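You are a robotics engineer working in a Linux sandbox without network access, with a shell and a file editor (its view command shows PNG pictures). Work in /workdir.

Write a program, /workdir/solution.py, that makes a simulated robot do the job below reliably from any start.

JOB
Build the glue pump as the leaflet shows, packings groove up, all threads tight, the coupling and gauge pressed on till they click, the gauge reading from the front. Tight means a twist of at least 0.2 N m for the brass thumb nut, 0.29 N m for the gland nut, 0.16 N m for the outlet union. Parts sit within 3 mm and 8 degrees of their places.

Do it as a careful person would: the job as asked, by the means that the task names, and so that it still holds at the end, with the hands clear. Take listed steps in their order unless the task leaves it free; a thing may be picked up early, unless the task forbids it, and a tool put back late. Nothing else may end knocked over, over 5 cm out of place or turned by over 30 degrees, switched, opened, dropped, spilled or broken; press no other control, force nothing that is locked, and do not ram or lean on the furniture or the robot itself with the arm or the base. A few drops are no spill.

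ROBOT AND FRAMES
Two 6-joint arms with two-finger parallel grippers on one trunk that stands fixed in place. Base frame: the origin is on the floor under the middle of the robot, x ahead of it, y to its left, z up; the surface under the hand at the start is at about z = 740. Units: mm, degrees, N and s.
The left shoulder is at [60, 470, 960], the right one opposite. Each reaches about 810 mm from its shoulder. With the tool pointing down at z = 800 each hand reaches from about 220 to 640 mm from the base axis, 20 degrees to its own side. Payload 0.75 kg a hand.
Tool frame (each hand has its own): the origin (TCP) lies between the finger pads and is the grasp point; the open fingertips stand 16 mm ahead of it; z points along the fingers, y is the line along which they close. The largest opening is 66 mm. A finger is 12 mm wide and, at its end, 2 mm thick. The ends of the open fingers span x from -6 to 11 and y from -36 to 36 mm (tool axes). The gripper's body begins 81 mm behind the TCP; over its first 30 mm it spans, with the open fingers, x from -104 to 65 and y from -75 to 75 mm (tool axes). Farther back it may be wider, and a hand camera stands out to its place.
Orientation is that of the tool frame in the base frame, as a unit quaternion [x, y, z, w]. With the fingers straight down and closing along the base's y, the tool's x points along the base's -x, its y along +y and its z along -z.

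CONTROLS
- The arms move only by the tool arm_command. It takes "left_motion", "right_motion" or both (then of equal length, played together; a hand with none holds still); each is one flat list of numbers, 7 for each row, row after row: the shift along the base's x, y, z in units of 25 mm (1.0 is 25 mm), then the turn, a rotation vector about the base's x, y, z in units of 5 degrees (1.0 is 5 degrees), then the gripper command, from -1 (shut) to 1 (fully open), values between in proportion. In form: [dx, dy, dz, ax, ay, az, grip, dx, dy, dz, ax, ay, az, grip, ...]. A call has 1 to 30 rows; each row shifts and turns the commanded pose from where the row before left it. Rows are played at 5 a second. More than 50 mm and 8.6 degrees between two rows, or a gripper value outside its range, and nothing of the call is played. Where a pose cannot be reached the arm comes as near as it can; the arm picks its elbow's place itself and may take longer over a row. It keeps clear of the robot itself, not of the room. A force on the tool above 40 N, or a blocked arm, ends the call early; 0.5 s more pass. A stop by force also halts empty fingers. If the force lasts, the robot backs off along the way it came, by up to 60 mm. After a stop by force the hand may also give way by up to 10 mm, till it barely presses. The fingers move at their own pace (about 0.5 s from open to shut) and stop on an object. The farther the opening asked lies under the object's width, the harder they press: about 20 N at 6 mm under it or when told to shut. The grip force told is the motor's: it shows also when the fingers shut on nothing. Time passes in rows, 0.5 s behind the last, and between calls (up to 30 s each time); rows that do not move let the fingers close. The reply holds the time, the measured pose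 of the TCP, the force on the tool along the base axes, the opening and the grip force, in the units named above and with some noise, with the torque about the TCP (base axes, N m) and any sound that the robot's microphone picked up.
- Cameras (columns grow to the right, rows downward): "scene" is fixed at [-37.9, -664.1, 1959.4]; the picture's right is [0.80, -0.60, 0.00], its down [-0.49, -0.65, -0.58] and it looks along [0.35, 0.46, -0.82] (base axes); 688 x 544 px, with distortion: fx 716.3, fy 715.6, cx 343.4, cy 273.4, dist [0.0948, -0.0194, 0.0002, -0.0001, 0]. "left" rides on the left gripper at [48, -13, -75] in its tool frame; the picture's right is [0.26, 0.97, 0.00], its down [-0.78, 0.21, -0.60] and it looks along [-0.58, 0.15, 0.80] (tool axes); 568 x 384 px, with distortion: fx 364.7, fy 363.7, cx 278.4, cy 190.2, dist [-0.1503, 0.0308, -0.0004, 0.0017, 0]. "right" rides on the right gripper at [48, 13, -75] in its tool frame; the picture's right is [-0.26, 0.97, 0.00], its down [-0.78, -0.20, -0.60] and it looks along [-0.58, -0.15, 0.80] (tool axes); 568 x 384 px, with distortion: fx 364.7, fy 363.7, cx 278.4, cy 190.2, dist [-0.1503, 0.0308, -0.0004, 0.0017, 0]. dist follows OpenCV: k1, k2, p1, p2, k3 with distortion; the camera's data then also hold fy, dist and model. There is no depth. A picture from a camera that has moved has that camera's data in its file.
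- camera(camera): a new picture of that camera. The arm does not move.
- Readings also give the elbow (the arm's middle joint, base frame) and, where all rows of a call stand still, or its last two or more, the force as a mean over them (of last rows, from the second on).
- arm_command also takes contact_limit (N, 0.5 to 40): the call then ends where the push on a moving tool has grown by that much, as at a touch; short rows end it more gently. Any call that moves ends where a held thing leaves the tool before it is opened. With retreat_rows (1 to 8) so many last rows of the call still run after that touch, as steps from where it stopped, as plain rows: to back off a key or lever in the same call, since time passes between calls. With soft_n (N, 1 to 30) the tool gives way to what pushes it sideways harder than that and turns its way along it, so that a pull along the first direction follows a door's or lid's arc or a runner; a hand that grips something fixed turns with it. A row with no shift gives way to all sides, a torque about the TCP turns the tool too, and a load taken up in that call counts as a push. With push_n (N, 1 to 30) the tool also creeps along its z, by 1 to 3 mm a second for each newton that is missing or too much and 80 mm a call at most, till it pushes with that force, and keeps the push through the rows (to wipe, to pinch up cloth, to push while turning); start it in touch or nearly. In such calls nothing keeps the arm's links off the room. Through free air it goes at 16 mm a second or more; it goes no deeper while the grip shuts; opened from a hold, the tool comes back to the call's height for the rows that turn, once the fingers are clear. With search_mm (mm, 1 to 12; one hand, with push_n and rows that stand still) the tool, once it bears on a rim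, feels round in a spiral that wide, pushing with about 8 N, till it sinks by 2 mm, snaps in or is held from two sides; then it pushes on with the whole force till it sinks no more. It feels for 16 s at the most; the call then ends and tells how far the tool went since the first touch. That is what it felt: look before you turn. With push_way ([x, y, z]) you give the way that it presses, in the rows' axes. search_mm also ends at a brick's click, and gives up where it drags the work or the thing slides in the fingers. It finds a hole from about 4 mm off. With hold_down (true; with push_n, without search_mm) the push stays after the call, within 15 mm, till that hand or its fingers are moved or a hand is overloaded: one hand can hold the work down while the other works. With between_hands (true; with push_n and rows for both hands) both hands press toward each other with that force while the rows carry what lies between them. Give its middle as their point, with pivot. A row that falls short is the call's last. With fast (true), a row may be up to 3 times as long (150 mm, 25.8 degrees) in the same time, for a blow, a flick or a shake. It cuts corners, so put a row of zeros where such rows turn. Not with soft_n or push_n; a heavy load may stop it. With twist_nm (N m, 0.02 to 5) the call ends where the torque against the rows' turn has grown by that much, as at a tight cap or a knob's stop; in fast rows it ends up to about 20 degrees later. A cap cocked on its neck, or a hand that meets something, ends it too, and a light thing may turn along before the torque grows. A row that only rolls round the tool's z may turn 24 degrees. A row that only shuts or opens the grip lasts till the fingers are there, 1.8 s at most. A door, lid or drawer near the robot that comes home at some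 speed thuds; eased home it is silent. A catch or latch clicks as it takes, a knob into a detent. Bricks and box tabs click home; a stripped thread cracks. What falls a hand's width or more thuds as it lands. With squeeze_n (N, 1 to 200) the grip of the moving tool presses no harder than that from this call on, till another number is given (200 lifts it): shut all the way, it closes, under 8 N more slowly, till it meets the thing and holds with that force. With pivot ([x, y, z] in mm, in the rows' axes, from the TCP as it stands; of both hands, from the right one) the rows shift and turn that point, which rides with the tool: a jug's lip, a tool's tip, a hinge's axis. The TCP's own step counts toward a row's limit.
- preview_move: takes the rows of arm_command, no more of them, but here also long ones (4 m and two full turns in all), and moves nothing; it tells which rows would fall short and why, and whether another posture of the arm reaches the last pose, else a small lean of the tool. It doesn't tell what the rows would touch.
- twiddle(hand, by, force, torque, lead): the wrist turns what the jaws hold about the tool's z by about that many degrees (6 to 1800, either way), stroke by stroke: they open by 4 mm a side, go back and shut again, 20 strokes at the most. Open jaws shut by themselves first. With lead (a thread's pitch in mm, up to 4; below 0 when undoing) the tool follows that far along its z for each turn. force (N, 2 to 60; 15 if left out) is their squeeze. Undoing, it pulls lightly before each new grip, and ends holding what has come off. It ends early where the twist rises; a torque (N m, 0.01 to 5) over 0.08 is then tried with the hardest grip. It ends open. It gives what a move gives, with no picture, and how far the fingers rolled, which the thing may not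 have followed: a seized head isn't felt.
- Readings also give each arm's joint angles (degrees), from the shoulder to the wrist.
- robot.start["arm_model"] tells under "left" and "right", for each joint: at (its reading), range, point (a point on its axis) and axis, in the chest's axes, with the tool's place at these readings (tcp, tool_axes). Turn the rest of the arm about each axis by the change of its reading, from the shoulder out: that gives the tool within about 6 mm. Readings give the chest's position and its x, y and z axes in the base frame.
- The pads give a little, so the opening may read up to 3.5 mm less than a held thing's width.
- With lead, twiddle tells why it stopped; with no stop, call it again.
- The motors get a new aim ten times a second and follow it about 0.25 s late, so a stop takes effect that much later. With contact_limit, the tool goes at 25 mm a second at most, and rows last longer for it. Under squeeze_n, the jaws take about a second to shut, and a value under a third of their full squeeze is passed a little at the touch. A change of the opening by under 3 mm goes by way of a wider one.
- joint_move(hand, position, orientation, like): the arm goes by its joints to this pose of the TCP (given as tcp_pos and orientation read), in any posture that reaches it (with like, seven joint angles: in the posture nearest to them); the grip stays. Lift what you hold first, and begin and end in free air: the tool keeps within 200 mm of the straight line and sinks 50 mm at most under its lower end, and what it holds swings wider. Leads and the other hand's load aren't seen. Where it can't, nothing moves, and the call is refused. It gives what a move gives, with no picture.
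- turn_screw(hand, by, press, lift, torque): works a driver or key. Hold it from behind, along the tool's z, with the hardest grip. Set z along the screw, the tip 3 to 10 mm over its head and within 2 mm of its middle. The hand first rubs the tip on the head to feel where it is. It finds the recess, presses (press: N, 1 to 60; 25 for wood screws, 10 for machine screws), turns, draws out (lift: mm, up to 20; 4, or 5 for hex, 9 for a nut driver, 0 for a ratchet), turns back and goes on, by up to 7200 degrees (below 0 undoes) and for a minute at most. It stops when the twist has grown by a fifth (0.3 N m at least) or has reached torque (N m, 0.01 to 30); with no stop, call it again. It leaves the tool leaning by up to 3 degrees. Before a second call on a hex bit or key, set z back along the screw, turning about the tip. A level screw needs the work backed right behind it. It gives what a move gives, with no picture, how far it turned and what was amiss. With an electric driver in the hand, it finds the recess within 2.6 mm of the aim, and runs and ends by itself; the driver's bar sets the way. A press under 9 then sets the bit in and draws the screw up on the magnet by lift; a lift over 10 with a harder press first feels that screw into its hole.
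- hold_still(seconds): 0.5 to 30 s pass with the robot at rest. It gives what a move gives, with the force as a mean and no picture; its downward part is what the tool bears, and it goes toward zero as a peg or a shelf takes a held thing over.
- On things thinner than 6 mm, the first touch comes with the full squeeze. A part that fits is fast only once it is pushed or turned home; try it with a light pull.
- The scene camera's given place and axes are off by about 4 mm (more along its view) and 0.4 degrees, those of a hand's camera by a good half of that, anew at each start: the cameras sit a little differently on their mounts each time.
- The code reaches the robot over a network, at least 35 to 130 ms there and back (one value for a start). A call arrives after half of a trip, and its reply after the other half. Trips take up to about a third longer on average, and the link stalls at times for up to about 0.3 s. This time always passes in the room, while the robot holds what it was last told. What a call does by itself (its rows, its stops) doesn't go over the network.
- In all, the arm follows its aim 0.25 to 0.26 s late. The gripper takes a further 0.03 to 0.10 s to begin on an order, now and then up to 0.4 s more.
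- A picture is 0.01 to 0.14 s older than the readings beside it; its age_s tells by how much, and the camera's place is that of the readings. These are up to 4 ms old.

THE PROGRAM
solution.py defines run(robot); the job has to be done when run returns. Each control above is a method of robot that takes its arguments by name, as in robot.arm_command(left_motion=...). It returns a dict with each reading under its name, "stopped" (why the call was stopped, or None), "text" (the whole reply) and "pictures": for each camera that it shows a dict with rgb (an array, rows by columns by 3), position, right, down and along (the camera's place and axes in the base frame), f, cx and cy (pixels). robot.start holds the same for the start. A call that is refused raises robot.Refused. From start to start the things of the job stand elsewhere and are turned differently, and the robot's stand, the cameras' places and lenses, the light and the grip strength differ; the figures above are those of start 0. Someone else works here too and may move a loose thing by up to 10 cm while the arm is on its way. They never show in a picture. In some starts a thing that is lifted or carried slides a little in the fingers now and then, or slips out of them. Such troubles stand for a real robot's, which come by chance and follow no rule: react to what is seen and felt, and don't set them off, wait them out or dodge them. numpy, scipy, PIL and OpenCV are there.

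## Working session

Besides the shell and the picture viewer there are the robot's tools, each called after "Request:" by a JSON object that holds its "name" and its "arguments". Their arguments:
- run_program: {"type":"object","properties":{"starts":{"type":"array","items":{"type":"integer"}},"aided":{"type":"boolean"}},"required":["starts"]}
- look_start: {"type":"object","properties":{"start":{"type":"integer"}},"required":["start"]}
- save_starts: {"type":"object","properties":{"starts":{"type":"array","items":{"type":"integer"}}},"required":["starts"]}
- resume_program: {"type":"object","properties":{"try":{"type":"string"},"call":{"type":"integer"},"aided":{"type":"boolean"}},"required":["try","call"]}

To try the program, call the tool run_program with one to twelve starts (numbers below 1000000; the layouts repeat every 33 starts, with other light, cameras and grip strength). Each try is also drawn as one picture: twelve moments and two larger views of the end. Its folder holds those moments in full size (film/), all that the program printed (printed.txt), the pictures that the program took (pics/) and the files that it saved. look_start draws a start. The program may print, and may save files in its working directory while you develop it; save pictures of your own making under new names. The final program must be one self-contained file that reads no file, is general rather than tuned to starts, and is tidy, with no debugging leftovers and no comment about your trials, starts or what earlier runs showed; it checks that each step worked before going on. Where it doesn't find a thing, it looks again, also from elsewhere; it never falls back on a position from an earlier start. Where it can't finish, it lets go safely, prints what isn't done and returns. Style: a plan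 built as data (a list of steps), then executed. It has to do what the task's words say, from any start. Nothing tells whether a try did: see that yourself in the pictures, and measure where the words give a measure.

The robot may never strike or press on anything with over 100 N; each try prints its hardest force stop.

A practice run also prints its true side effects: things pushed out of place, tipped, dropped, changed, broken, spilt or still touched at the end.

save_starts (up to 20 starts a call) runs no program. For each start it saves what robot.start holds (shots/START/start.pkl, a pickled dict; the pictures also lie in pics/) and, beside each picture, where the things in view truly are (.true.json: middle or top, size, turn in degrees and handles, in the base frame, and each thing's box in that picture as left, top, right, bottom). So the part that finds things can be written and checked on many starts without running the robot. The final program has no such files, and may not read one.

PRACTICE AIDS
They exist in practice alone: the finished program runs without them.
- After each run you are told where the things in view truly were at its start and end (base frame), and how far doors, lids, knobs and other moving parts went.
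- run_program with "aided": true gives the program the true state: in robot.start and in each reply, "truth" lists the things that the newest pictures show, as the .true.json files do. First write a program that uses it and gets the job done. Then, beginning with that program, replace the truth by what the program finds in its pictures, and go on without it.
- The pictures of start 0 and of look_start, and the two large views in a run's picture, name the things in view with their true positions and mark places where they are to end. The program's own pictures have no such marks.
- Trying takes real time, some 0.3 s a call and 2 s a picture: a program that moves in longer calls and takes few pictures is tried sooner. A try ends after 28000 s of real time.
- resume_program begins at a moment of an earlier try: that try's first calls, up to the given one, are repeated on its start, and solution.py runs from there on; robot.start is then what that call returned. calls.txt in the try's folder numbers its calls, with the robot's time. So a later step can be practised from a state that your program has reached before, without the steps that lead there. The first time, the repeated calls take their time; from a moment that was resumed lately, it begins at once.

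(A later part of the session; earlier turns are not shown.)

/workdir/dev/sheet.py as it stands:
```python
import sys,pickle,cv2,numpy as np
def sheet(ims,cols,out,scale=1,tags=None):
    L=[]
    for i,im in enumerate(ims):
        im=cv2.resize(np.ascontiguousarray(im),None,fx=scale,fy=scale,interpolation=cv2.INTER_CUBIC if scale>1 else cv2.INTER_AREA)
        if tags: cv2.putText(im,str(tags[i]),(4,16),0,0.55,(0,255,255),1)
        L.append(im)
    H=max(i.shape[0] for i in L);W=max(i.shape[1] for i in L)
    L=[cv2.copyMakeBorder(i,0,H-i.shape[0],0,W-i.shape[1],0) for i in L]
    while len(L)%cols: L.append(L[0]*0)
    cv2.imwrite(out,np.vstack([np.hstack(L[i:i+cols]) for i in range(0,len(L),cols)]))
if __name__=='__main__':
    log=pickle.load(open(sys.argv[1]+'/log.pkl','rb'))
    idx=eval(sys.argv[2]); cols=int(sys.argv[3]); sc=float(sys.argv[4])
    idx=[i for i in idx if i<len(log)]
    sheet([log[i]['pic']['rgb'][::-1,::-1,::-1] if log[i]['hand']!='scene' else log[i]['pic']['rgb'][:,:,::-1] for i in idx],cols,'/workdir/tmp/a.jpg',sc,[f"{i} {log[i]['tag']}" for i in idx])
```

Request:
{"name": "run_program", "arguments": {"starts": [7,15,17,20,21,22,23,25,29,30,32,49], "aided": true}}

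```text
start 7: the program ran to its end; ended at 2290 s after 1280 calls; force stops 0; side effects: none; picture: runs/038_start7/film.png
truly, at the start (base frame, mm): pump foot middle [414.0, 86.0, 800.0], turned -95.0 degrees; ceramic valve seat middle [273.0, 104.0, 748.0], turned 77.0 degrees; brass ball cage middle [564.0, 263.0, 757.0], turned 104.0 degrees; pump cylinder middle [258.0, 175.0, 778.0], turned 77.0 degrees; orange gasket middle [473.0, 315.0, 744.0], turned 177.0 degrees; pump piston middle [566.0, 192.0, 790.0], turned 19.0 degrees; top casting middle [353.0, 440.0, 761.0], turned 73.0 degrees; blue packing middle [353.0, -112.0, 744.0], turned -86.0 degrees; white packing middle [316.0, -229.0, 744.0], turned 79.0 degrees; blue packing middle [506.0, -83.0, 744.0], turned -68.0 degrees; small steel ball middle [247.0, 332.0, 747.0], turned 150.0 degrees; brass thumb nut middle [513.0, -269.0, 747.0], turned -75.0 degrees; brass thumb nut middle [491.0, -328.0, 747.0], turned -142.0 degrees; brass thumb nut middle [593.0, 7.0, 747.0], turned -145.0 degrees; gland nut middle [252.0, -269.0, 751.0], turned 177.0 degrees; red rod coupling middle [355.0, -333.0, 753.0], turned 106.0 degrees
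truly, at the end (base frame, mm): pump foot middle [414.0, 86.0, 800.0], turned -95.0 degrees; pump cylinder middle [400.0, 87.0, 798.0], turned 89.0 degrees; orange gasket middle [400.0, 87.0, 826.0], turned 128.0 degrees; top casting middle [394.0, 100.0, 851.0], turned 25.0 degrees; brass thumb nut middle [376.0, 139.0, 854.0], turned 7.0 degrees; brass thumb nut middle [368.0, 39.0, 854.0], turned -100.0 degrees; brass thumb nut middle [459.0, 82.0, 854.0], turned -46.0 degrees; gland nut middle [401.0, 87.0, 874.0], turned -119.0 degrees; red rod coupling middle [401.0, 87.0, 904.0], turned -159.0 degrees; outlet union middle [402.0, -11.0, 783.0], turned 117.0 degrees; pressure gauge middle [419.0, 183.0, 781.0], turned -94.0 degrees; ball holder middle [317.0, 305.0, 746.0], turned -90.0 degrees
end

start 15: the program ran to its end; ended at 2279 s after 1310 calls; force stops 0; side effects: none; picture: runs/038_start15/film.png
truly, at the start (base frame, mm): pump foot middle [445.0, 49.0, 800.0], turned -99.0 degrees; ceramic valve seat middle [386.0, 243.0, 748.0], turned -150.0 degrees; large steel ball middle [324.0, -20.0, 749.0], turned 39.0 degrees; brass ball cage middle [486.0, 224.0, 757.0], turned -62.0 degrees; pump cylinder middle [472.0, 492.0, 778.0], turned 120.0 degrees; orange gasket middle [464.0, 378.0, 744.0], turned 131.0 degrees; pump piston middle [320.0, 462.0, 790.0], turned -147.0 degrees; top casting middle [585.0, 352.0, 761.0], turned -101.0 degrees; support ring middle [263.0, 148.0, 744.0], turned 180.0 degrees; blue packing middle [487.0, -143.0, 744.0], turned 120.0 degrees; white packing middle [282.0, -280.0, 744.0], turned -106.0 degrees; blue packing middle [443.0, -203.0, 744.0], turned -96.0 degrees; small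 steel ball middle [245.0, 259.0, 747.0], turned 6.0 degrees; brass thumb nut middle [269.0, 66.0, 747.0], turned 41.0 degrees; brass thumb nut middle [257.0, -61.0, 747.0], turned 37.0 degrees; brass thumb nut middle [438.0, -304.0, 747.0], turned 39.0 degrees
truly, at the end (base frame, mm): pump foot middle [445.0, 49.0, 800.0], turned -99.0 degrees; pump cylinder middle [432.0, 50.0, 798.0], turned 74.0 degrees; orange gasket middle [432.0, 51.0, 826.0], turned 72.0 degrees; top casting middle [446.0, 49.0, 851.0], turned -99.0 degrees; brass thumb nut middle [489.0, 42.0, 854.0], turned 177.0 degrees; brass thumb nut middle [411.0, 105.0, 854.0], turned 78.0 degrees; brass thumb nut middle [396.0, 6.0, 854.0], turned 78.0 degrees; gland nut middle [432.0, 51.0, 874.0], turned 32.0 degrees; red rod coupling middle [432.0, 51.0, 904.0], turned -35.0 degrees; outlet union middle [427.0, -46.0, 783.0], turned 108.0 degrees; pressure gauge middle [457.0, 145.0, 781.0], turned -99.0 degrees; ball holder middle [317.0, 255.0, 746.0], turned -90.0 degrees
end

start 17: the program ran to its end; ended at 2213 s after 1291 calls; force stops 0; side effects: none; picture: runs/038_start17/film.png
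truly, at the start (base frame, mm): pump foot middle [472.0, 129.0, 800.0], turned -90.0 degrees; ceramic valve seat middle [385.0, 547.0, 748.0], turned 147.0 degrees; large steel ball middle [635.0, 184.0, 749.0], turned 87.0 degrees; brass ball cage middle [585.0, 223.0, 757.0], turned 75.0 degrees; pump cylinder middle [343.0, 183.0, 778.0], turned -3.0 degrees; orange gasket middle [551.0, 593.0, 744.0], turned 125.0 degrees; pump piston middle [347.0, 483.0, 790.0], turned 131.0 degrees; top casting middle [543.0, 401.0, 761.0], turned 9.0 degrees; support ring middle [313.0, 5.0, 744.0], turned -34.0 degrees; blue packing middle [338.0, -70.0, 744.0], turned -168.0 degrees; white packing middle [384.0, -172.0, 744.0], turned -57.0 degrees; blue packing middle [438.0, -192.0, 744.0], turned -91.0 degrees; small steel ball middle [364.0, 31.0, 747.0], turned -155.0 degrees; brass thumb nut middle [302.0, -258.0, 747.0], turned 153.0 degrees; brass thumb nut middle [499.0, -269.0, 747.0], turned -10.0 degrees; brass thumb nut middle [322.0, -146.0, 747.0], turned -43.0 degrees
truly, at the end (base frame, mm): pump foot middle [471.0, 128.0, 800.0], turned -91.0 degrees; pump cylinder middle [458.0, 129.0, 798.0], turned -7.0 degrees; orange gasket middle [458.0, 129.0, 826.0], turned 53.0 degrees; top casting middle [473.0, 129.0, 851.0], turned -91.0 degrees; brass thumb nut middle [429.0, 78.0, 854.0], turned 179.0 degrees; brass thumb nut middle [430.0, 179.0, 854.0], turned 32.0 degrees; brass thumb nut middle [516.0, 128.0, 854.0], turned -18.0 degrees; gland nut middle [458.0, 129.0, 874.0], turned 104.0 degrees; red rod coupling middle [457.0, 129.0, 904.0], turned 2.0 degrees; outlet union middle [467.0, 31.0, 783.0], turned 9.0 degrees; pressure gauge middle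 [469.0, 225.0, 781.0], turned -90.0 degrees; ball holder middle [367.0, 355.0, 746.0], turned -90.0 degrees
end

start 20: the program ran to its end; ended at 2899 s after 1520 calls; force stops 0; side effects: none; picture: runs/038_start20/film.png
truly, at the start (base frame, mm): pump foot middle [444.0, 71.0, 800.0], turned -158.0 degrees; ceramic valve seat middle [246.0, 143.0, 748.0], turned 130.0 degrees; large steel ball middle [376.0, 272.0, 749.0], turned -93.0 degrees; brass ball cage middle [320.0, 423.0, 757.0], turned 147.0 degrees; pump cylinder middle [453.0, 249.0, 778.0], turned -105.0 degrees; orange gasket middle [481.0, 431.0, 744.0], turned -127.0 degrees; pump piston middle [498.0, 517.0, 790.0], turned -2.0 degrees; top casting middle [612.0, 386.0, 761.0], turned 7.0 degrees; support ring middle [348.0, -112.0, 744.0], turned -70.0 degrees; blue packing middle [384.0, -185.0, 744.0], turned -110.0 degrees; white packing middle [294.0, -209.0, 744.0], turned -102.0 degrees; blue packing middle [397.0, -246.0, 744.0], turned -73.0 degrees; small steel ball middle [329.0, 472.0, 747.0], turned 75.0 degrees; brass thumb nut middle [591.0, -380.0, 747.0], turned 36.0 degrees; brass thumb nut middle [475.0, -81.0, 747.0], turned -45.0 degrees; brass thumb nut middle [361.0, -444.0, 747.0], turned 90.0 degrees
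truly, at the end (base frame, mm): pump foot middle [444.0, 71.0, 800.0], turned -158.0 degrees; pump cylinder middle [439.0, 83.0, 798.0], turned -123.0 degrees; orange gasket middle [438.0, 82.0, 826.0], turned 117.0 degrees; top casting middle [447.0, 94.0, 851.0], turned -38.0 degrees; brass thumb nut middle [474.0, 129.0, 854.0], turned 113.0 degrees; brass thumb nut middle [461.0, 29.0, 854.0], turned -38.0 degrees; brass thumb nut middle [381.0, 91.0, 854.0], turned 157.0 degrees; gland nut middle [438.0, 83.0, 874.0], turned 79.0 degrees; red rod coupling middle [438.0, 83.0, 903.0], turned 56.0 degrees; pressure gauge middle [532.0, 111.0, 781.0], turned -158.0 degrees; ball holder middle [317.0, 255.0, 746.0], turned -90.0 degrees
large ball: the large ball was not found
large ball: the large ball was not found
large ball: the large ball was not found
end

start 21: the program ran to its end; ended at 2219 s after 1176 calls; force stops 0; side effects: none; picture: runs/038_start21/film.png
truly, at the start (base frame, mm): pump foot middle [440.0, 120.0, 800.0], turned -178.0 degrees; ceramic valve seat middle [354.0, 480.0, 748.0], turned -49.0 degrees; large steel ball middle [235.0, 481.0, 749.0], turned 119.0 degrees; brass ball cage middle [314.0, 372.0, 757.0], turned 87.0 degrees; pump cylinder middle [467.0, 254.0, 778.0], turned -92.0 degrees; orange gasket middle [400.0, 358.0, 744.0], turned -37.0 degrees; pump piston middle [259.0, 129.0, 790.0], turned -105.0 degrees; top casting middle [663.0, 372.0, 761.0], turned -37.0 degrees; support ring middle [285.0, -85.0, 744.0], turned -46.0 degrees; blue packing middle [465.0, -66.0, 744.0], turned -60.0 degrees; white packing middle [493.0, -212.0, 744.0], turned -86.0 degrees; blue packing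 middle [381.0, -254.0, 744.0], turned -58.0 degrees; small steel ball middle [237.0, 282.0, 747.0], turned -61.0 degrees; brass thumb nut middle [280.0, -253.0, 747.0], turned -73.0 degrees; brass thumb nut middle [547.0, -158.0, 747.0], turned 104.0 degrees; brass thumb nut middle [458.0, 6.0, 747.0], turned 123.0 degrees
truly, at the end (base frame, mm): pump foot middle [439.0, 120.0, 800.0], turned -178.0 degrees; pump cylinder middle [439.0, 132.0, 798.0], turned -108.0 degrees; orange gasket middle [439.0, 132.0, 826.0], turned -58.0 degrees; top casting middle [452.0, 140.0, 851.0], turned -58.0 degrees; brass thumb nut middle [388.0, 161.0, 854.0], turned -61.0 degrees; brass thumb nut middle [488.0, 163.0, 854.0], turned -140.0 degrees; brass thumb nut middle [441.0, 75.0, 854.0], turned -112.0 degrees; gland nut middle [439.0, 133.0, 874.0], turned -134.0 degrees; red rod coupling middle [440.0, 133.0, 903.0], turned 52.0 degrees; outlet union middle [342.0, 120.0, 783.0], turned 47.0 degrees; pressure gauge middle [536.0, 126.0, 781.0], turned -179.0 degrees; ball holder middle [317.0, 255.0, 746.0], turned -90.0 degrees
gauge: its place is not to be seen
gauge: its place is not to be seen
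end

start 22: the program ran to its end; ended at 2345 s after 1297 calls; force stops 0; side effects: none; picture: runs/038_start22/film.png
truly, at the start (base frame, mm): pump foot middle [435.0, 108.0, 800.0], turned -97.0 degrees; ceramic valve seat middle [272.0, 86.0, 748.0], turned 48.0 degrees; large steel ball middle [302.0, 169.0, 749.0], turned -24.0 degrees; brass ball cage middle [331.0, 508.0, 757.0], turned 60.0 degrees; pump cylinder middle [392.0, 296.0, 778.0], turned -106.0 degrees; orange gasket middle [543.0, 541.0, 744.0], turned 72.0 degrees; pump piston middle [343.0, 411.0, 790.0], turned 176.0 degrees; top casting middle [507.0, 388.0, 761.0], turned -11.0 degrees; support ring middle [534.0, -244.0, 744.0], turned -142.0 degrees; blue packing middle [520.0, -85.0, 744.0], turned 152.0 degrees; white packing middle [479.0, -154.0, 744.0], turned -78.0 degrees; blue packing middle [316.0, -180.0, 744.0], turned -96.0 degrees; small steel ball middle [537.0, 194.0, 747.0], turned -29.0 degrees; brass thumb nut middle [319.0, -23.0, 747.0], turned -75.0 degrees; brass thumb nut middle [311.0, -232.0, 747.0], turned -72.0 degrees; brass thumb nut middle [588.0, 101.0, 747.0], turned -25.0 degrees
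truly, at the end (base frame, mm): pump foot middle [433.0, 108.0, 800.0], turned -98.0 degrees; pump cylinder middle [421.0, 111.0, 798.0], turned -127.0 degrees; orange gasket middle [421.0, 111.0, 826.0], turned 10.0 degrees; top casting middle [411.0, 99.0, 851.0], turned 141.0 degrees; brass thumb nut middle [399.0, 164.0, 854.0], turned -76.0 degrees; brass thumb nut middle [384.0, 65.0, 854.0], turned -54.0 degrees; brass thumb nut middle [478.0, 101.0, 854.0], turned -91.0 degrees; gland nut middle [420.0, 110.0, 874.0], turned 123.0 degrees; red rod coupling middle [421.0, 110.0, 903.0], turned -142.0 degrees; outlet union middle [416.0, 13.0, 783.0], turned 47.0 degrees; pressure gauge middle [444.0, 204.0, 781.0], turned -98.0 degrees; ball holder middle [317.0, 305.0, 746.0], turned -90.0 degrees
top casting: it is turned askew
end

start 23: the program ran to its end; ended at 3159 s after 1543 calls; force stops 0; side effects: none; picture: runs/038_start23/film.png
truly, at the start (base frame, mm): pump foot middle [372.0, 23.0, 800.0], turned -86.0 degrees; ceramic valve seat middle [241.0, 339.0, 748.0], turned -85.0 degrees; large steel ball middle [234.0, 402.0, 749.0], turned -85.0 degrees; brass ball cage middle [249.0, 134.0, 757.0], turned 3.0 degrees; pump cylinder middle [441.0, 198.0, 778.0], turned 79.0 degrees; orange gasket middle [405.0, 331.0, 744.0], turned 173.0 degrees; pump piston middle [312.0, 389.0, 790.0], turned 123.0 degrees; top casting middle [584.0, 383.0, 761.0], turned -140.0 degrees; support ring middle [407.0, -202.0, 744.0], turned -104.0 degrees; blue packing middle [423.0, -138.0, 744.0], turned 28.0 degrees; white packing middle [220.0, -217.0, 744.0], turned -90.0 degrees; blue packing middle [278.0, -285.0, 744.0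], turned -128.0 degrees; small steel ball middle [326.0, 250.0, 747.0], turned -2.0 degrees; brass thumb nut middle [264.0, -83.0, 747.0], turned -75.0 degrees; brass thumb nut middle [231.0, -136.0, 747.0], turned -128.0 degrees; brass thumb nut middle [467.0, -414.0, 747.0], turned 173.0 degrees
truly, at the end (base frame, mm): pump foot middle [372.0, 23.0, 800.0], turned -86.0 degrees; pump cylinder middle [359.0, 23.0, 798.0], turned 65.0 degrees; top casting middle [350.0, 35.0, 851.0], turned 33.0 degrees; brass thumb nut middle [417.0, 26.0, 854.0], turned -34.0 degrees; brass thumb nut middle [326.0, 71.0, 854.0], turned 77.0 degrees; brass thumb nut middle [333.0, -30.0, 854.0], turned -149.0 degrees; gland nut middle [359.0, 23.0, 874.0], turned 179.0 degrees; outlet union middle [375.0, -74.0, 783.0], turned -109.0 degrees; pressure gauge middle [492.0, -232.0, 755.0], turned 77.0 degrees; ball holder middle [267.0, 255.0, 746.0], turned -90.0 degrees
piston: the left fingers are shut on nothing
top casting: it did not go right down
top casting: it did not go on
top casting: it did not go right down
top casting: it did not go right down
small ball: the small ball was not found
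IMPASSE small ball Impasse('the small ball was not found')
outlet union: the left arm was stopped: stopped in row 10 (left hand): the held thing left the tool; the commanded pose is now the measured one
gauge: no hand can move the gauge to its place
gauge: no hand can stand the gauge up again
gauge: the gauge was not found
gauge: no hand can move the gauge to its place
gauge: no hand can stand the gauge up again
gauge: the gauge was not found
gauge: no hand can move the gauge to its place
gauge: no hand can stand the gauge up again
gauge: the gauge was not found
IMPASSE gauge Impasse('9 attempts at the gauge failed')
end

start 25: the program ran to its end; ended at 2383 s after 1341 calls; force stops 0; side effects: none; picture: runs/038_start25/film.png
truly, at the start (base frame, mm): pump foot middle [454.0, 168.0, 800.0], turned 68.0 degrees; ceramic valve seat middle [523.0, 511.0, 748.0], turned -47.0 degrees; large steel ball middle [280.0, 157.0, 749.0], turned 164.0 degrees; brass ball cage middle [562.0, 575.0, 757.0], turned -156.0 degrees; pump cylinder middle [283.0, 252.0, 778.0], turned 96.0 degrees; orange gasket middle [344.0, 559.0, 744.0], turned -29.0 degrees; pump piston middle [466.0, 710.0, 790.0], turned 131.0 degrees; top casting middle [513.0, 393.0, 761.0], turned 14.0 degrees; support ring middle [323.0, -111.0, 744.0], turned 155.0 degrees; blue packing middle [277.0, 27.0, 744.0], turned 84.0 degrees; white packing middle [261.0, -40.0, 744.0], turned -69.0 degrees; blue packing middle [389.0, -111.0, 744.0], turned -118.0 degrees; small steel ball middle [404.0, 484.0, 747.0], turned -86.0 degrees; brass thumb nut middle [456.0, -105.0, 747.0], turned -75.0 degrees; brass thumb nut middle [331.0, -55.0, 747.0], turned 12.0 degrees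; brass thumb nut middle [352.0, -235.0, 747.0], turned -23.0 degrees
truly, at the end (base frame, mm): pump foot middle [454.0, 168.0, 800.0], turned 69.0 degrees; pump cylinder middle [466.0, 163.0, 798.0], turned 91.0 degrees; orange gasket middle [423.0, 117.0, 764.0], turned -11.0 degrees; top casting middle [451.0, 169.0, 851.0], turned 68.0 degrees; brass thumb nut middle [474.0, 106.0, 854.0], turned -73.0 degrees; brass thumb nut middle [412.0, 184.0, 854.0], turned 16.0 degrees; brass thumb nut middle [511.0, 199.0, 854.0], turned -132.0 degrees; gland nut middle [465.0, 164.0, 874.0], turned -77.0 degrees; red rod coupling middle [465.0, 163.0, 903.0], turned 47.0 degrees; outlet union middle [492.0, 257.0, 783.0], turned -119.0 degrees; pressure gauge middle [421.0, 76.0, 781.0], turned 68.0 degrees; ball holder middle [317.0, 405.0, 746.0], turned -90.0 degrees
top casting: it is turned askew
top casting: it is turned askew
top casting: it did not go right down
top casting: it is turned askew
end

start 29: the program ran to its end; ended at 1045 s after 518 calls; force stops 0; side effects: none; picture: runs/038_start29/film.png
truly, at the start (base frame, mm): pump foot middle [414.0, 76.0, 800.0], turned 20.0 degrees; ceramic valve seat middle [297.0, 577.0, 748.0], turned -47.0 degrees; large steel ball middle [405.0, 280.0, 749.0], turned 17.0 degrees; brass ball cage middle [267.0, 491.0, 757.0], turned -172.0 degrees; pump cylinder middle [486.0, 251.0, 778.0], turned -7.0 degrees; orange gasket middle [380.0, 431.0, 744.0], turned -18.0 degrees; pump piston middle [246.0, 327.0, 790.0], turned 10.0 degrees; top casting middle [493.0, 396.0, 761.0], turned -1.0 degrees; support ring middle [348.0, -165.0, 744.0], turned -34.0 degrees; blue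 packing middle [411.0, -52.0, 744.0], turned 94.0 degrees; white packing middle [297.0, -211.0, 744.0], turned -75.0 degrees; blue packing middle [359.0, -228.0, 744.0], turned 62.0 degrees; small steel ball middle [258.0, 210.0, 747.0], turned -38.0 degrees; brass thumb nut middle [306.0, -110.0, 747.0], turned 160.0 degrees; brass thumb nut middle [286.0, -367.0, 747.0], turned -95.0 degrees; brass thumb nut middle [244.0, 40.0, 747.0], turned -82.0 degrees
truly, at the end (base frame, mm): pump foot middle [414.0, 78.0, 800.0], turned 20.0 degrees; ceramic valve seat middle [418.0, 65.0, 768.0], turned 104.0 degrees; large steel ball middle [405.0, 280.0, 749.0], turned 17.0 degrees; brass ball cage middle [267.0, 491.0, 757.0], turned -172.0 degrees; pump cylinder middle [486.0, 251.0, 778.0], turned -7.0 degrees; orange gasket middle [380.0, 431.0, 744.0], turned -18.0 degrees; pump piston middle [246.0, 327.0, 790.0], turned 10.0 degrees; top casting middle [493.0, 396.0, 761.0], turned -1.0 degrees; support ring middle [348.0, -165.0, 744.0], turned -34.0 degrees; blue packing middle [408.0, -49.0, 744.0], turned 91.0 degrees; white packing middle [297.0, -211.0, 744.0], turned -75.0 degrees; blue packing middle [359.0, -228.0, 744.0], turned 62.0 degrees; brass thumb nut middle [306.0, -110.0, 747.0], turned 160.0 degrees; brass thumb nut middle [286.0, -367.0, 747.0], turned -95.0 degrees; brass thumb nut middle [244.0, 40.0, 747.0], turned -82.0 degrees; gland nut middle [461.0, -163.0, 751.0], turned -150.0 degrees
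large ball: the large ball was not found
large ball: the large ball was not found
large ball: the fingers did not close on the large ball
large ball: the fingers did not close on the large ball
large ball: the fingers did not close on the large ball
large ball: the fingers did not close on the large ball
large ball: the fingers did not close on the large ball
large ball: the fingers did not close on the large ball
large ball: the fingers did not close on the large ball
IMPASSE large ball Impasse('9 attempts at the large ball failed')
end

start 30: the program ran to its end; ended at 2760 s after 1524 calls; force stops 0; side effects: none; picture: runs/038_start30/film.png
truly, at the start (base frame, mm): pump foot middle [448.0, 75.0, 800.0], turned 18.0 degrees; ceramic valve seat middle [414.0, 399.0, 748.0], turned -19.0 degrees; large steel ball middle [315.0, 429.0, 749.0], turned 155.0 degrees; brass ball cage middle [578.0, 567.0, 757.0], turned -49.0 degrees; pump cylinder middle [448.0, 225.0, 778.0], turned 113.0 degrees; orange gasket middle [474.0, 545.0, 744.0], turned 70.0 degrees; pump piston middle [587.0, 225.0, 790.0], turned 55.0 degrees; top casting middle [554.0, 411.0, 761.0], turned -51.0 degrees; support ring middle [400.0, -364.0, 744.0], turned 8.0 degrees; blue packing middle [459.0, -138.0, 744.0], turned 99.0 degrees; white packing middle [443.0, -307.0, 744.0], turned -76.0 degrees; blue packing middle [323.0, -166.0, 744.0], turned -100.0 degrees; small steel ball middle [568.0, 280.0, 747.0], turned 102.0 degrees; brass thumb nut middle [375.0, -110.0, 747.0], turned -118.0 degrees; brass thumb nut middle [383.0, -179.0, 747.0], turned 130.0 degrees; brass thumb nut middle [513.0, -66.0, 747.0], turned -51.0 degrees
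truly, at the end (base frame, mm): pump foot middle [446.0, 77.0, 800.0], turned 19.0 degrees; pump cylinder middle [450.0, 65.0, 798.0], turned 92.0 degrees; orange gasket middle [451.0, 65.0, 826.0], turned -11.0 degrees; top casting middle [465.0, 62.0, 851.0], turned -101.0 degrees; brass thumb nut middle [413.0, 21.0, 854.0], turned -156.0 degrees; brass thumb nut middle [508.0, 54.0, 854.0], turned 170.0 degrees; brass thumb nut middle [432.0, 120.0, 854.0], turned 16.0 degrees; gland nut middle [450.0, 65.0, 874.0], turned 108.0 degrees; red rod coupling middle [451.0, 65.0, 904.0], turned -8.0 degrees; outlet union middle [539.0, 106.0, 783.0], turned 65.0 degrees; pressure gauge middle [356.0, 43.0, 781.0], turned 20.0 degrees; ball holder middle [367.0, 305.0, 746.0], turned -90.0 degrees
top casting: it is turned askew
end

start 32: the program ran to its end; ended at 2045 s after 1149 calls; force stops 0; side effects: none; picture: runs/038_start32/film.png
truly, at the start (base frame, mm): pump foot middle [444.0, 149.0, 800.0], turned -100.0 degrees; ceramic valve seat middle [273.0, 529.0, 748.0], turned -12.0 degrees; brass ball cage middle [475.0, 622.0, 757.0], turned -111.0 degrees; pump cylinder middle [400.0, 393.0, 778.0], turned -122.0 degrees; pump piston middle [346.0, 525.0, 790.0], turned -78.0 degrees; top casting middle [622.0, 457.0, 761.0], turned -19.0 degrees; support ring middle [321.0, 103.0, 744.0], turned -128.0 degrees; blue packing middle [329.0, -42.0, 744.0], turned -85.0 degrees; white packing middle [456.0, -216.0, 744.0], turned -115.0 degrees; blue packing middle [476.0, -125.0, 744.0], turned -127.0 degrees; small steel ball middle [425.0, 524.0, 747.0], turned -124.0 degrees; brass thumb nut middle [642.0, -120.0,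 747.0], turned 86.0 degrees; brass thumb nut middle [551.0, -37.0, 747.0], turned -67.0 degrees; brass thumb nut middle [267.0, 97.0, 747.0], turned -128.0 degrees; gland nut middle [376.0, -275.0, 751.0], turned 1.0 degrees; red rod coupling middle [261.0, -101.0, 753.0], turned -92.0 degrees
truly, at the end (base frame, mm): pump foot middle [444.0, 149.0, 800.0], turned -100.0 degrees; pump cylinder middle [432.0, 151.0, 798.0], turned -153.0 degrees; orange gasket middle [431.0, 152.0, 826.0], turned 103.0 degrees; top casting middle [446.0, 149.0, 851.0], turned -100.0 degrees; brass thumb nut middle [394.0, 107.0, 854.0], turned 130.0 degrees; brass thumb nut middle [488.0, 141.0, 854.0], turned 6.0 degrees; brass thumb nut middle [411.0, 205.0, 854.0], turned -121.0 degrees; gland nut middle [431.0, 151.0, 874.0], turned 38.0 degrees; red rod coupling middle [431.0, 152.0, 904.0], turned -57.0 degrees; outlet union middle [424.0, 54.0, 783.0], turned 134.0 degrees; pressure gauge middle [458.0, 245.0, 781.0], turned -100.0 degrees; ball holder middle [317.0, 405.0, 746.0], turned -90.0 degrees
end

start 49: the program ran to its end; ended at 2883 s after 1576 calls; force stops 4, the hardest at 40 N; side effects: none; picture: runs/038_start49/film.png
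truly, at the start (base frame, mm): pump foot middle [488.0, -41.0, 800.0], turned 88.0 degrees; ceramic valve seat middle [351.0, 490.0, 748.0], turned 32.0 degrees; large steel ball middle [297.0, 246.0, 749.0], turned -77.0 degrees; brass ball cage middle [384.0, 401.0, 757.0], turned -16.0 degrees; pump cylinder middle [553.0, 190.0, 778.0], turned -71.0 degrees; orange gasket middle [323.0, 151.0, 744.0], turned -15.0 degrees; pump piston middle [667.0, 370.0, 790.0], turned 87.0 degrees; top casting middle [556.0, 301.0, 761.0], turned -6.0 degrees; support ring middle [290.0, -139.0, 744.0], turned 52.0 degrees; blue packing middle [382.0, -164.0, 744.0], turned -77.0 degrees; white packing middle [518.0, -340.0, 744.0], turned 76.0 degrees; blue packing middle [445.0, -308.0, 744.0], turned -117.0 degrees; small steel ball middle [392.0, 65.0, 747.0], turned 152.0 degrees; brass thumb nut middle [532.0, -240.0, 747.0], turned 141.0 degrees; brass thumb nut middle [320.0, -82.0, 747.0], turned 136.0 degrees; brass thumb nut middle [455.0, 118.0, 747.0], turned 161.0 degrees
truly, at the end (base frame, mm): pump foot middle [488.0, -42.0, 800.0], turned 88.0 degrees; pump cylinder middle [501.0, -42.0, 798.0], turned -135.0 degrees; top casting middle [509.0, -30.0, 851.0], turned -33.0 degrees; brass thumb nut middle [528.0, -94.0, 854.0], turned 107.0 degrees; brass thumb nut middle [532.0, 7.0, 854.0], turned 178.0 degrees; outlet union middle [495.0, 55.0, 783.0], turned -151.0 degrees; ball holder middle [367.0, 255.0, 746.0], turned -90.0 degrees
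top casting: the left arm was stopped: stopped in row 3 (left hand): the force on the tool passed its limit at 40 N (the readings are from after the stop); the commanded pose is now the measured one
top casting: the left arm was stopped: stopped in row 3 (left hand): the force on the tool passed its limit at 40 N (the readings are from after the stop); the commanded pose is now the measured one
top casting: the left arm was stopped: stopped in row 2 (left hand): the force on the tool passed its limit at 40 N (the readings are from after the stop); the commanded pose is now the measured one
top casting: the left arm was stopped: stopped in row 3 (left hand): the force on the tool passed its limit at 40 N (the readings are from after the stop); the commanded pose is now the measured one
end
```

```bash
cd /workdir; cat dev/n.sh dev/s.sh dev/ov.py; for s in 7 15 17 20 21 22 23 25 29 30 32 49; do echo "== $s: $(grep -c tamp runs/038_start$s/notes.txt) tamps; $(grep -h 'survey' runs/038_start$s/notes.txt)"; grep -h "TROUBLE\|IMPASSE" runs/038_start$s/notes.txt | cut -c1-110 | head -8; done
```

```text
#!/bin/bash
# notes of a run: n.sh RUN_start from to [width]
d=/workdir/runs/$1; sed 's/np.float64//g; s/np.int64//g; s/  */ /g; s/(the readings are from after the stop)//; s/; the commanded pose is now the measured one//' $d/notes.txt | awk -v a=${2:-0} -v b=${3:-99999} '$1>=a && $1<=b' | cut -c1-${4:-200}
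#!/bin/bash
# s.sh RUN "kind" stepno [lines] [width]
bash /workdir/dev/n.sh $1 0 99999 330 | awk -v k="$2" -v n=$3 'n>1 && $0 ~ "DONE step="(n-1)" "{f=1;next} n==1{f=1} f{print} $0 ~ "DONE step="n" "{exit}' | grep -v "trim tries=[0-2]\|pump \[pump" | sed 's/\[pump[a-z ]* \[[^]]*\] \(s[0-9.]*\)[^]]*\]/P\1/; s/\[[a-z][a-z ]* \[[^]]*\] \(s[0-9.]*\) \(v[0-9.]*\)\]/\1 \2/; s/cost=((\([0-9]*\)[^,]*,/c\1/; s/all=.*truth//; s/least=.*//' | cut -c1-${5:-125} | head -${4:-30}
import sys,glob,cv2; sys.path[:0]=['/workdir/dev']
from sheet import sheet
d=sorted(glob.glob(f'/workdir/runs/{sys.argv[1]}*'),key=len)[0]; fs=[f'{d}/ov/{i:03d}.jpg' for i in eval(sys.argv[2])]
ims=[i for i in map(cv2.imread,fs) if i is not None]; c=int(sys.argv[3]); sheet(ims,c,'/workdir/tmp/a.jpg',float(sys.argv[4]) if len(sys.argv)>4 else min(1,1700/c/852))
== 7: 0 tamps; 45 survey  views=20 found=20 wall=750.00
== 15: 0 tamps; 45 survey  views=20 found=20 wall=635.00
== 17: 0 tamps; 45 survey  views=20 found=20 wall=740.00
== 20: 1 tamps; 45 survey  views=20 found=20 wall=635.00
133 TROUBLE  why=the large ball was not found
202 TROUBLE  why=the large ball was not found
271 TROUBLE  why=the large ball was not found
== 21: 1 tamps; 45 survey  views=20 found=20 wall=635.00
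1119 TROUBLE  why=its place is not to be seen
1122 TROUBLE  why=its place is not to be seen
== 22: 0 tamps; 45 survey  views=20 found=20 wall=690.00
257 TROUBLE  why=it is turned askew
== 23: 0 tamps; 45 survey  views=20 found=20 wall=660.00
197 TROUBLE  why=the left fingers are shut on nothing
276 TROUBLE  why=it did not go right down
304 TROUBLE  why=it did not go on
360 TROUBLE  why=it did not go right down
386 TROUBLE  why=it did not go right down
1070 TROUBLE  why=the small ball was not found
1130 IMPASSE  why=the small ball was not found
1145 TROUBLE  why=the left arm was stopped: stopped in row 10 (left hand): the held thing left the tool; the c
== 25: 1 tamps; 45 survey  views=20 found=20 wall=780.00
270 TROUBLE  why=it is turned askew
319 TROUBLE  why=it is turned askew
364 TROUBLE  why=it did not go right down
406 TROUBLE  why=it is turned askew
== 29: 0 tamps; 45 survey  views=20 found=20 wall=685.00
137 TROUBLE  why=the large ball was not found
206 TROUBLE  why=the large ball was not found
227 TROUBLE  why=the fingers did not close on the large ball
244 TROUBLE  why=the fingers did not close on the large ball
259 TROUBLE  why=the fingers did not close on the large ball
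278 TROUBLE  why=the fingers did not close on the large ball
296 TROUBLE  why=the fingers did not close on the large ball
312 TROUBLE  why=the fingers did not close on the large ball
== 30: 0 tamps; 45 survey  views=20 found=20 wall=690.00
276 TROUBLE  why=it is turned askew
== 32: 0 tamps; 45 survey  views=20 found=20 wall=785.00
== 49: 0 tamps; 45 survey  views=20 found=20 wall=640.00
347 TROUBLE  why=the left arm was stopped: stopped in row 3 (left hand): the force on the tool passed its limi
349 TROUBLE  why=the left arm was stopped: stopped in row 3 (left hand): the force on the tool passed its limi
352 TROUBLE  why=the left arm was stopped: stopped in row 2 (left hand): the force on the tool passed its limi
355 TROUBLE  why=the left arm was stopped: stopped in row 3 (left hand): the force on the tool passed its limi
```

```bash
cd /workdir; bash dev/s.sh 038_start25 x 5 60 260;  bash dev/s.sh 038_start25 x 6 60 260; bash dev/s.sh 038_start25 x 7 90 220
```

```text
162 plan kind=gasket arm=left lean=0 cost=0.38 relay=None
164 pick s0.59 v1.00 moved=[-0.1 0.3 -0.0] yaw=-0.00 tilt=0.00 truth=gasket(344,559,4 t0 y-29) #20
168 trim tries=3 miss=[0.4 0.1]
170 descend tries=2 owed=1.89 miss=[ 0.7 -1.0 -0.3]
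171 grip opening=4.40 force=6.40 miss=[ 0.7 -1.0 -0.3]
174 held s0.55 v0.47 moved=[-1.0 0.5 -0.1] tilt=[-0.6 -0.3 0.0] #21
183 trim tries=7 miss=[ 0.9 -1.1]
185 descend tries=2 owed=0.82 miss=[-0.7 0.4 0.4]
185 hover d=[1.3 2.6 0.9] F=[-11.5 9.4 1.0] op=4.40
186 hook out=[ 0.7 0.7 -0.0] d=[-1.2 -0.8 -1.1] F=[ 19.5 -12.5 -4.4] op=4.40
187 hook out=[ 0.7 0.7 -0.0] d=[-0.5 -0.5 -2.5] F=[13.4 -6.9 13.6] op=4.40
189 wiggled d=[-0.9 -1.5 -2.3] F=[ 8.5 -3.5 14.3] op=4.20
196 inspect s0.48 v0.95 Ps0.00 d=[-3.6 -2.3 9.9] tilt=20.35 yaw=-66.45 =gasket(461,158,96 t25 y-83) #24
200 trim tries=3 miss=[ 0.9 -0.1]
202 descend tries=2 owed=2.07 miss=[-1.0 2.0 -2.1]
203 tamp arm=left lean=-1.49 out=[0.9 0.5 0.0] top=[14.7 7.4 12.1] went=[ 2.9 1.4 -6.2] F=[-4.7, 2.8, 12.1]
208 inspect s0.38 v0.65 Ps0.00 d=[1.2 0.3 1.5] tilt=15.36 yaw=-68.20 = #26
210 inspect s0.38 v0.71 Ps0.00 d=[ 0.6 -0.6 3.7] tilt=18.40 yaw=-69.22 = #28
210 DONE step=5 clock=358.80
210 plan kind=piston arm=left lean=-12 cost=11.02 relay=None
212 pick s0.75 v1.00 moved=[-0.0 1.9 0.0] yaw=0.00 tilt=0.00 truth=piston(466,710,50 t0 y131) #29
215 descend tries=2 owed=0.29 miss=[-0.2 -0.4 -0.3]
216 grip opening=11.20 force=28.40 miss=[-0.2 -0.4 -0.3]
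221 held s0.69 v0.67 moved=[-0.3 1.7 -0.3] tilt=[0.6 0.2 1.1] #30
223 descend tries=1 owed=-0.95 miss=[-0.8 -1.2 -0.4]
224 hover d=[ 0.2 -0.4 1.5] F=[-7.2 3.3 -0.6] op=11.20
225 sunk d=[-0.6 0.4 -3.8] F=[-0.2 -1.3 5.1] op=11.20
226 down d=[ 0.0 -0.5 2.5] F=[ 3.9 -1.8 9.1] op=11.20
227 push d=[ 1.0 -2.0 2.2] F=[ 4.4 -4.2 13.0] op=11.20
229 wiggled d=[ 0.7 -0.7 1.5] F=[ 7.4 -4.9 11.5] op=11.20
234 inspect s0.58 v1.00 Ps0.00 d=[ 0.0 -0.2 0.0] tilt=1.10 yaw=0.01 =piston(466,164,112 t0 y-89) #33
234 DONE step=6 clock=404.00
234 plan kind=top casting arm=left lean=8 cost=3.87 relay=None
237 pick s0.53 v1.00 moved=[ 0.3 -0.3 -0.0] yaw=-226.63 tilt=0.00 truth=casting(513,393,21 t0 y14) #34
241 descend tries=2 owed=-0.37 miss=[-1.7 0.4 -1.2]
242 grip opening=35.60 force=27.90 miss=[-1.7 0.4 -1.2]
245 held s0.57 v0.42 moved=[-0.5 0.9 1.1] tilt=[ 2.3 -0.2 18.0] #35
247 descend tries=1 owed=-2.34 miss=[-1.6 1.4 -1.9]
255 trim tries=7 miss=[-0.6 0.4]
255 hover d=[ 0.3 1.1 -0.1] F=[-1.8 0.6 0.4] op=35.60
256 sunk d=[ 1.2 0.1 -5.6] F=[-6.2 5.8 -0.7] op=35.60
258 wiggled d=[ -2.0 0.4 -14.6] F=[-3.3 2.3 -0.1] op=35.60
261 descend tries=2 owed=-0.97 miss=[ 0.1 -0.1 -0.1]
261 hover d=[ 0.7 -0.5 3.9] F=[ 1.6 -1.7 5.1] op=35.60
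262 sunk d=[-1.4 1.2 -8.2] F=[ 2.8 -2.4 4.4] op=35.60
263 down d=[ 0.3 -0.6 0.9] F=[ 2.3 -2.5 5.3] op=35.60
264 push d=[ 0.8 -0.8 -0.9] F=[-8.5 6.6 6.9] op=35.60
270 inspect s0.55 v0.95 Ps0.00 d=[-0.3 1.1 -1.4] tilt=0.82 yaw=17.50 =casting(474,176,111 t1 y-34) #38
270 TROUBLE why=it is turned askew
273 refind Ps0.60 moved=[-0.4 0.4 0.7] yaw=-0.05 #39
273 plan kind=top casting arm=left lean=0 cost=9.93 relay=None
275 pick s0.49 v0.93 moved=[ 0.2 -0.4 0.0] yaw=85.54 tilt=0.00 truth=casting(474,176,111 t1 y-34) #40
277 descend tries=1 owed=-1.89 miss=[-0.6 1.2 0.4]
278 grip opening=35.10 force=27.90 miss=[-0.6 1.2 0.4]
283 held s0.51 v0.40 moved=[-0.9 1.7 0.4] tilt=[ 0.8 0.2 -11.8] #41
286 descend tries=2 owed=2.88 miss=[-0.4 -0.9 0.1]
294 trim tries=7 miss=[-0.4 0.7]
294 hover d=[-0.6 0.3 1.5] F=[-10.7 8.0 -3.1] op=35.10
295 sunk d=[-0.3 0.0 -6.5] F=[-10.8 8.1 -3.1] op=35.10
297 wiggled d=[ -0.9 0.5 -15.0] F=[-6.0 5.3 -0.6] op=35.10
299 descend tries=1 owed=-2.55 miss=[-1.9 -0.3 0.4]
307 trim tries=7 miss=[-0.5 0.4]
307 hover d=[0.4 0.2 0.4] F=[-2.3 2.5 -1.6] op=35.10
308 sunk d=[ 0.8 -0.3 -1.9] F=[-7.2 6.3 2.9] op=35.10
310 wiggled d=[ -2.6 0.5 -10.5] F=[-6.6 5.3 -0.1] op=34.60
311 down d=[-0.9 0.1 -1.2] F=[ 2.6 -3.4 4.7] op=34.60
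312 push d=[-0.7 0.1 -1.8] F=[ 3.3 -3.5 11.6] op=34.60
319 inspect s0.51 v0.84 Ps0.00 d=[-0.3 0.6 -0.1] tilt=0.71 yaw=-17.38 =casting(463,149,111 t1 y171) #44
319 TROUBLE why=it is turned askew
323 refind Ps0.58 moved=[0.5 0.5 0.3] yaw=0.09 #45
323 plan kind=top casting arm=left lean=-12 cost=12.18 relay=None
325 pick s0.47 v0.96 moved=[ 0.3 0.6 -0.0] yaw=50.37 tilt=0.00 truth=casting(463,149,111 t1 y171) #46
328 descend tries=2 owed=-3.38 miss=[-1.3 0.7 -2.1]
329 grip opening=35.10 force=27.80 miss=[-1.3 0.7 -2.1]
333 held s0.61 v0.38 moved=[0.2 1.4 1.6] tilt=[-1.5 1.0 12.5] #47
336 descend tries=2 owed=1.32 miss=[ 0.4 -0.4 -0.4]
344 trim tries=7 miss=[-1.1 1.1]
344 hover d=[1.2 0.4 1.3] F=[-2.7 2.5 -0.2] op=35.10
345 sunk d=[ 1.7 0.1 -5.4] F=[-6.9 7.0 -0.9] op=35.10
347 wiggled d=[ -1.1 -0.8 -16.1] F=[-0.8 1.0 0.6] op=34.80
350 descend tries=2 owed=-2.98 miss=[-0.2 0.7 -0.7]
352 hover d=[0.3 0.3 1.0] F=[-5.3 5.3 1.7] op=34.80
353 sunk d=[ 1.6 -0.9 -1.5] F=[-14.3 13.2 5.2] op=35.10
355 wiggled d=[ 1.9 -0.3 -3.4] F=[-7.8 6.9 3.7] op=34.60
357 wiggled d=[ 1.8 0.3 -4.7] F=[2.3 0.2 9.6] op=34.60
359 wiggled d=[ 1.9 -1.8 -6.8] F=[-2.3 4.0 6.5] op=34.60
360 down d=[ 4.1 -2.9 17.7] F=[ 8.5 -8.4 24.8] op=34.60
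361 push d=[ 4.0 -3.0 17.7] F=[-6.4 5.8 13.0] op=34.60
363 wiggled d=[ 2.9 -0.7 17.7] F=[-5.3 4.8 7.0] op=34.60
364 TROUBLE why=it did not go right down
370 held s0.36 v0.38 moved=[ 1.8 0.5 -0.5] tilt=[-1.6 0.7 12.2] #49
373 descend tries=2 owed=1.02 miss=[ 1.1 0.2 -0.1]
381 trim tries=7 miss=[-0.8 0.2]
381 hover d=[2.1 0.1 2.5] F=[-4.7 3.1 -0.9] op=34.60
382 sunk d=[ 1.9 -0.1 -5.7] F=[-3.6 3.4 0.8] op=34.60
384 wiggled d=[ -0.6 0.3 -15.4] F=[-0.8 0.4 3.1] op=34.60
386 descend tries=1 owed=-3.61 miss=[-1.4 1.3 0.2]
394 trim tries=7 miss=[ 0.3 -1.2]
394 hover d=[ 1.2 -0.9 2.2] F=[-7.6 4.9 -0.8] op=34.60
395 sunk d=[ 1.6 -0.1 -4.6] F=[-2.3 1.1 3.6] op=34.60
397 wiggled d=[ -1.7 0.2 -14.5] F=[-2.7 1.1 2.4] op=34.60
398 down d=[-0.3 -0.9 0.8] F=[ 18.5 -13.0 -4.1] op=34.60
399 push d=[-2.4 -0.7 -6.4] F=[-1.4 -1.0 5.9] op=34.60
406 inspect s0.49 v0.99 Ps0.00 d=[-0.2 0.8 -0.5] tilt=0.51 yaw=19.59 =casting(452,165,110 t0 y88) #52
406 TROUBLE why=it is turned askew
410 refind Ps0.58 moved=[-0.4 0.2 -0.1] yaw=0.04 #53
410 plan kind=top casting arm=left lean=8 cost=13.50 relay=None
412 pick s0.52 v0.94 moved=[-0.5 0.3 -0.0] yaw=87.56 tilt=0.00 truth=casting(452,165,110 t0 y88) #54
416 trim tries=3 miss=[-0.3 -0.5]
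418 descend tries=2 owed=3.33 miss=[0.5 0.1 0.3]
419 grip opening=35.60 force=28.00 miss=[0.5 0.1 0.3]
424 held s0.49 v0.66 moved=[-0.6 -0.1 0.5] tilt=[ 0.7 -0.1 0.2] #55
427 descend tries=2 owed=-4.13 miss=[-2.3 2.2 -3.4]
428 hover d=[-0.1 0.4 0.4] F=[-6.7 6.0 0.2] op=35.60
429 sunk d=[ 0.8 -0.4 -6.0] F=[-4.6 3.5 0.4] op=35.60
431 wiggled d=[ 0.8 -1.0 -15.6] F=[-3.0 1.7 -1.5] op=35.60
434 descend tries=2 owed=-2.18 miss=[-1.3 0.8 -0.5]
436 hover d=[-0.1 -0.4 2.3] F=[-8.1 6.9 -0.1] op=35.60
437 sunk d=[-0.6 0.1 -9.5] F=[-13.4 11.4 -1.5] op=35.60
438 down d=[-0.2 0.6 -0.0] F=[ 3.6 -4.3 6.7] op=35.60
439 push d=[ 0.2 0.3 -0.6] F=[-4.2 3.1 10.6] op=35.60
444 inspect s0.52 v0.87 Ps0.00 d=[-0.3 0.3 -0.4] tilt=0.20 yaw=0.14 =casting(452,169,111 t0 y68) #58
```

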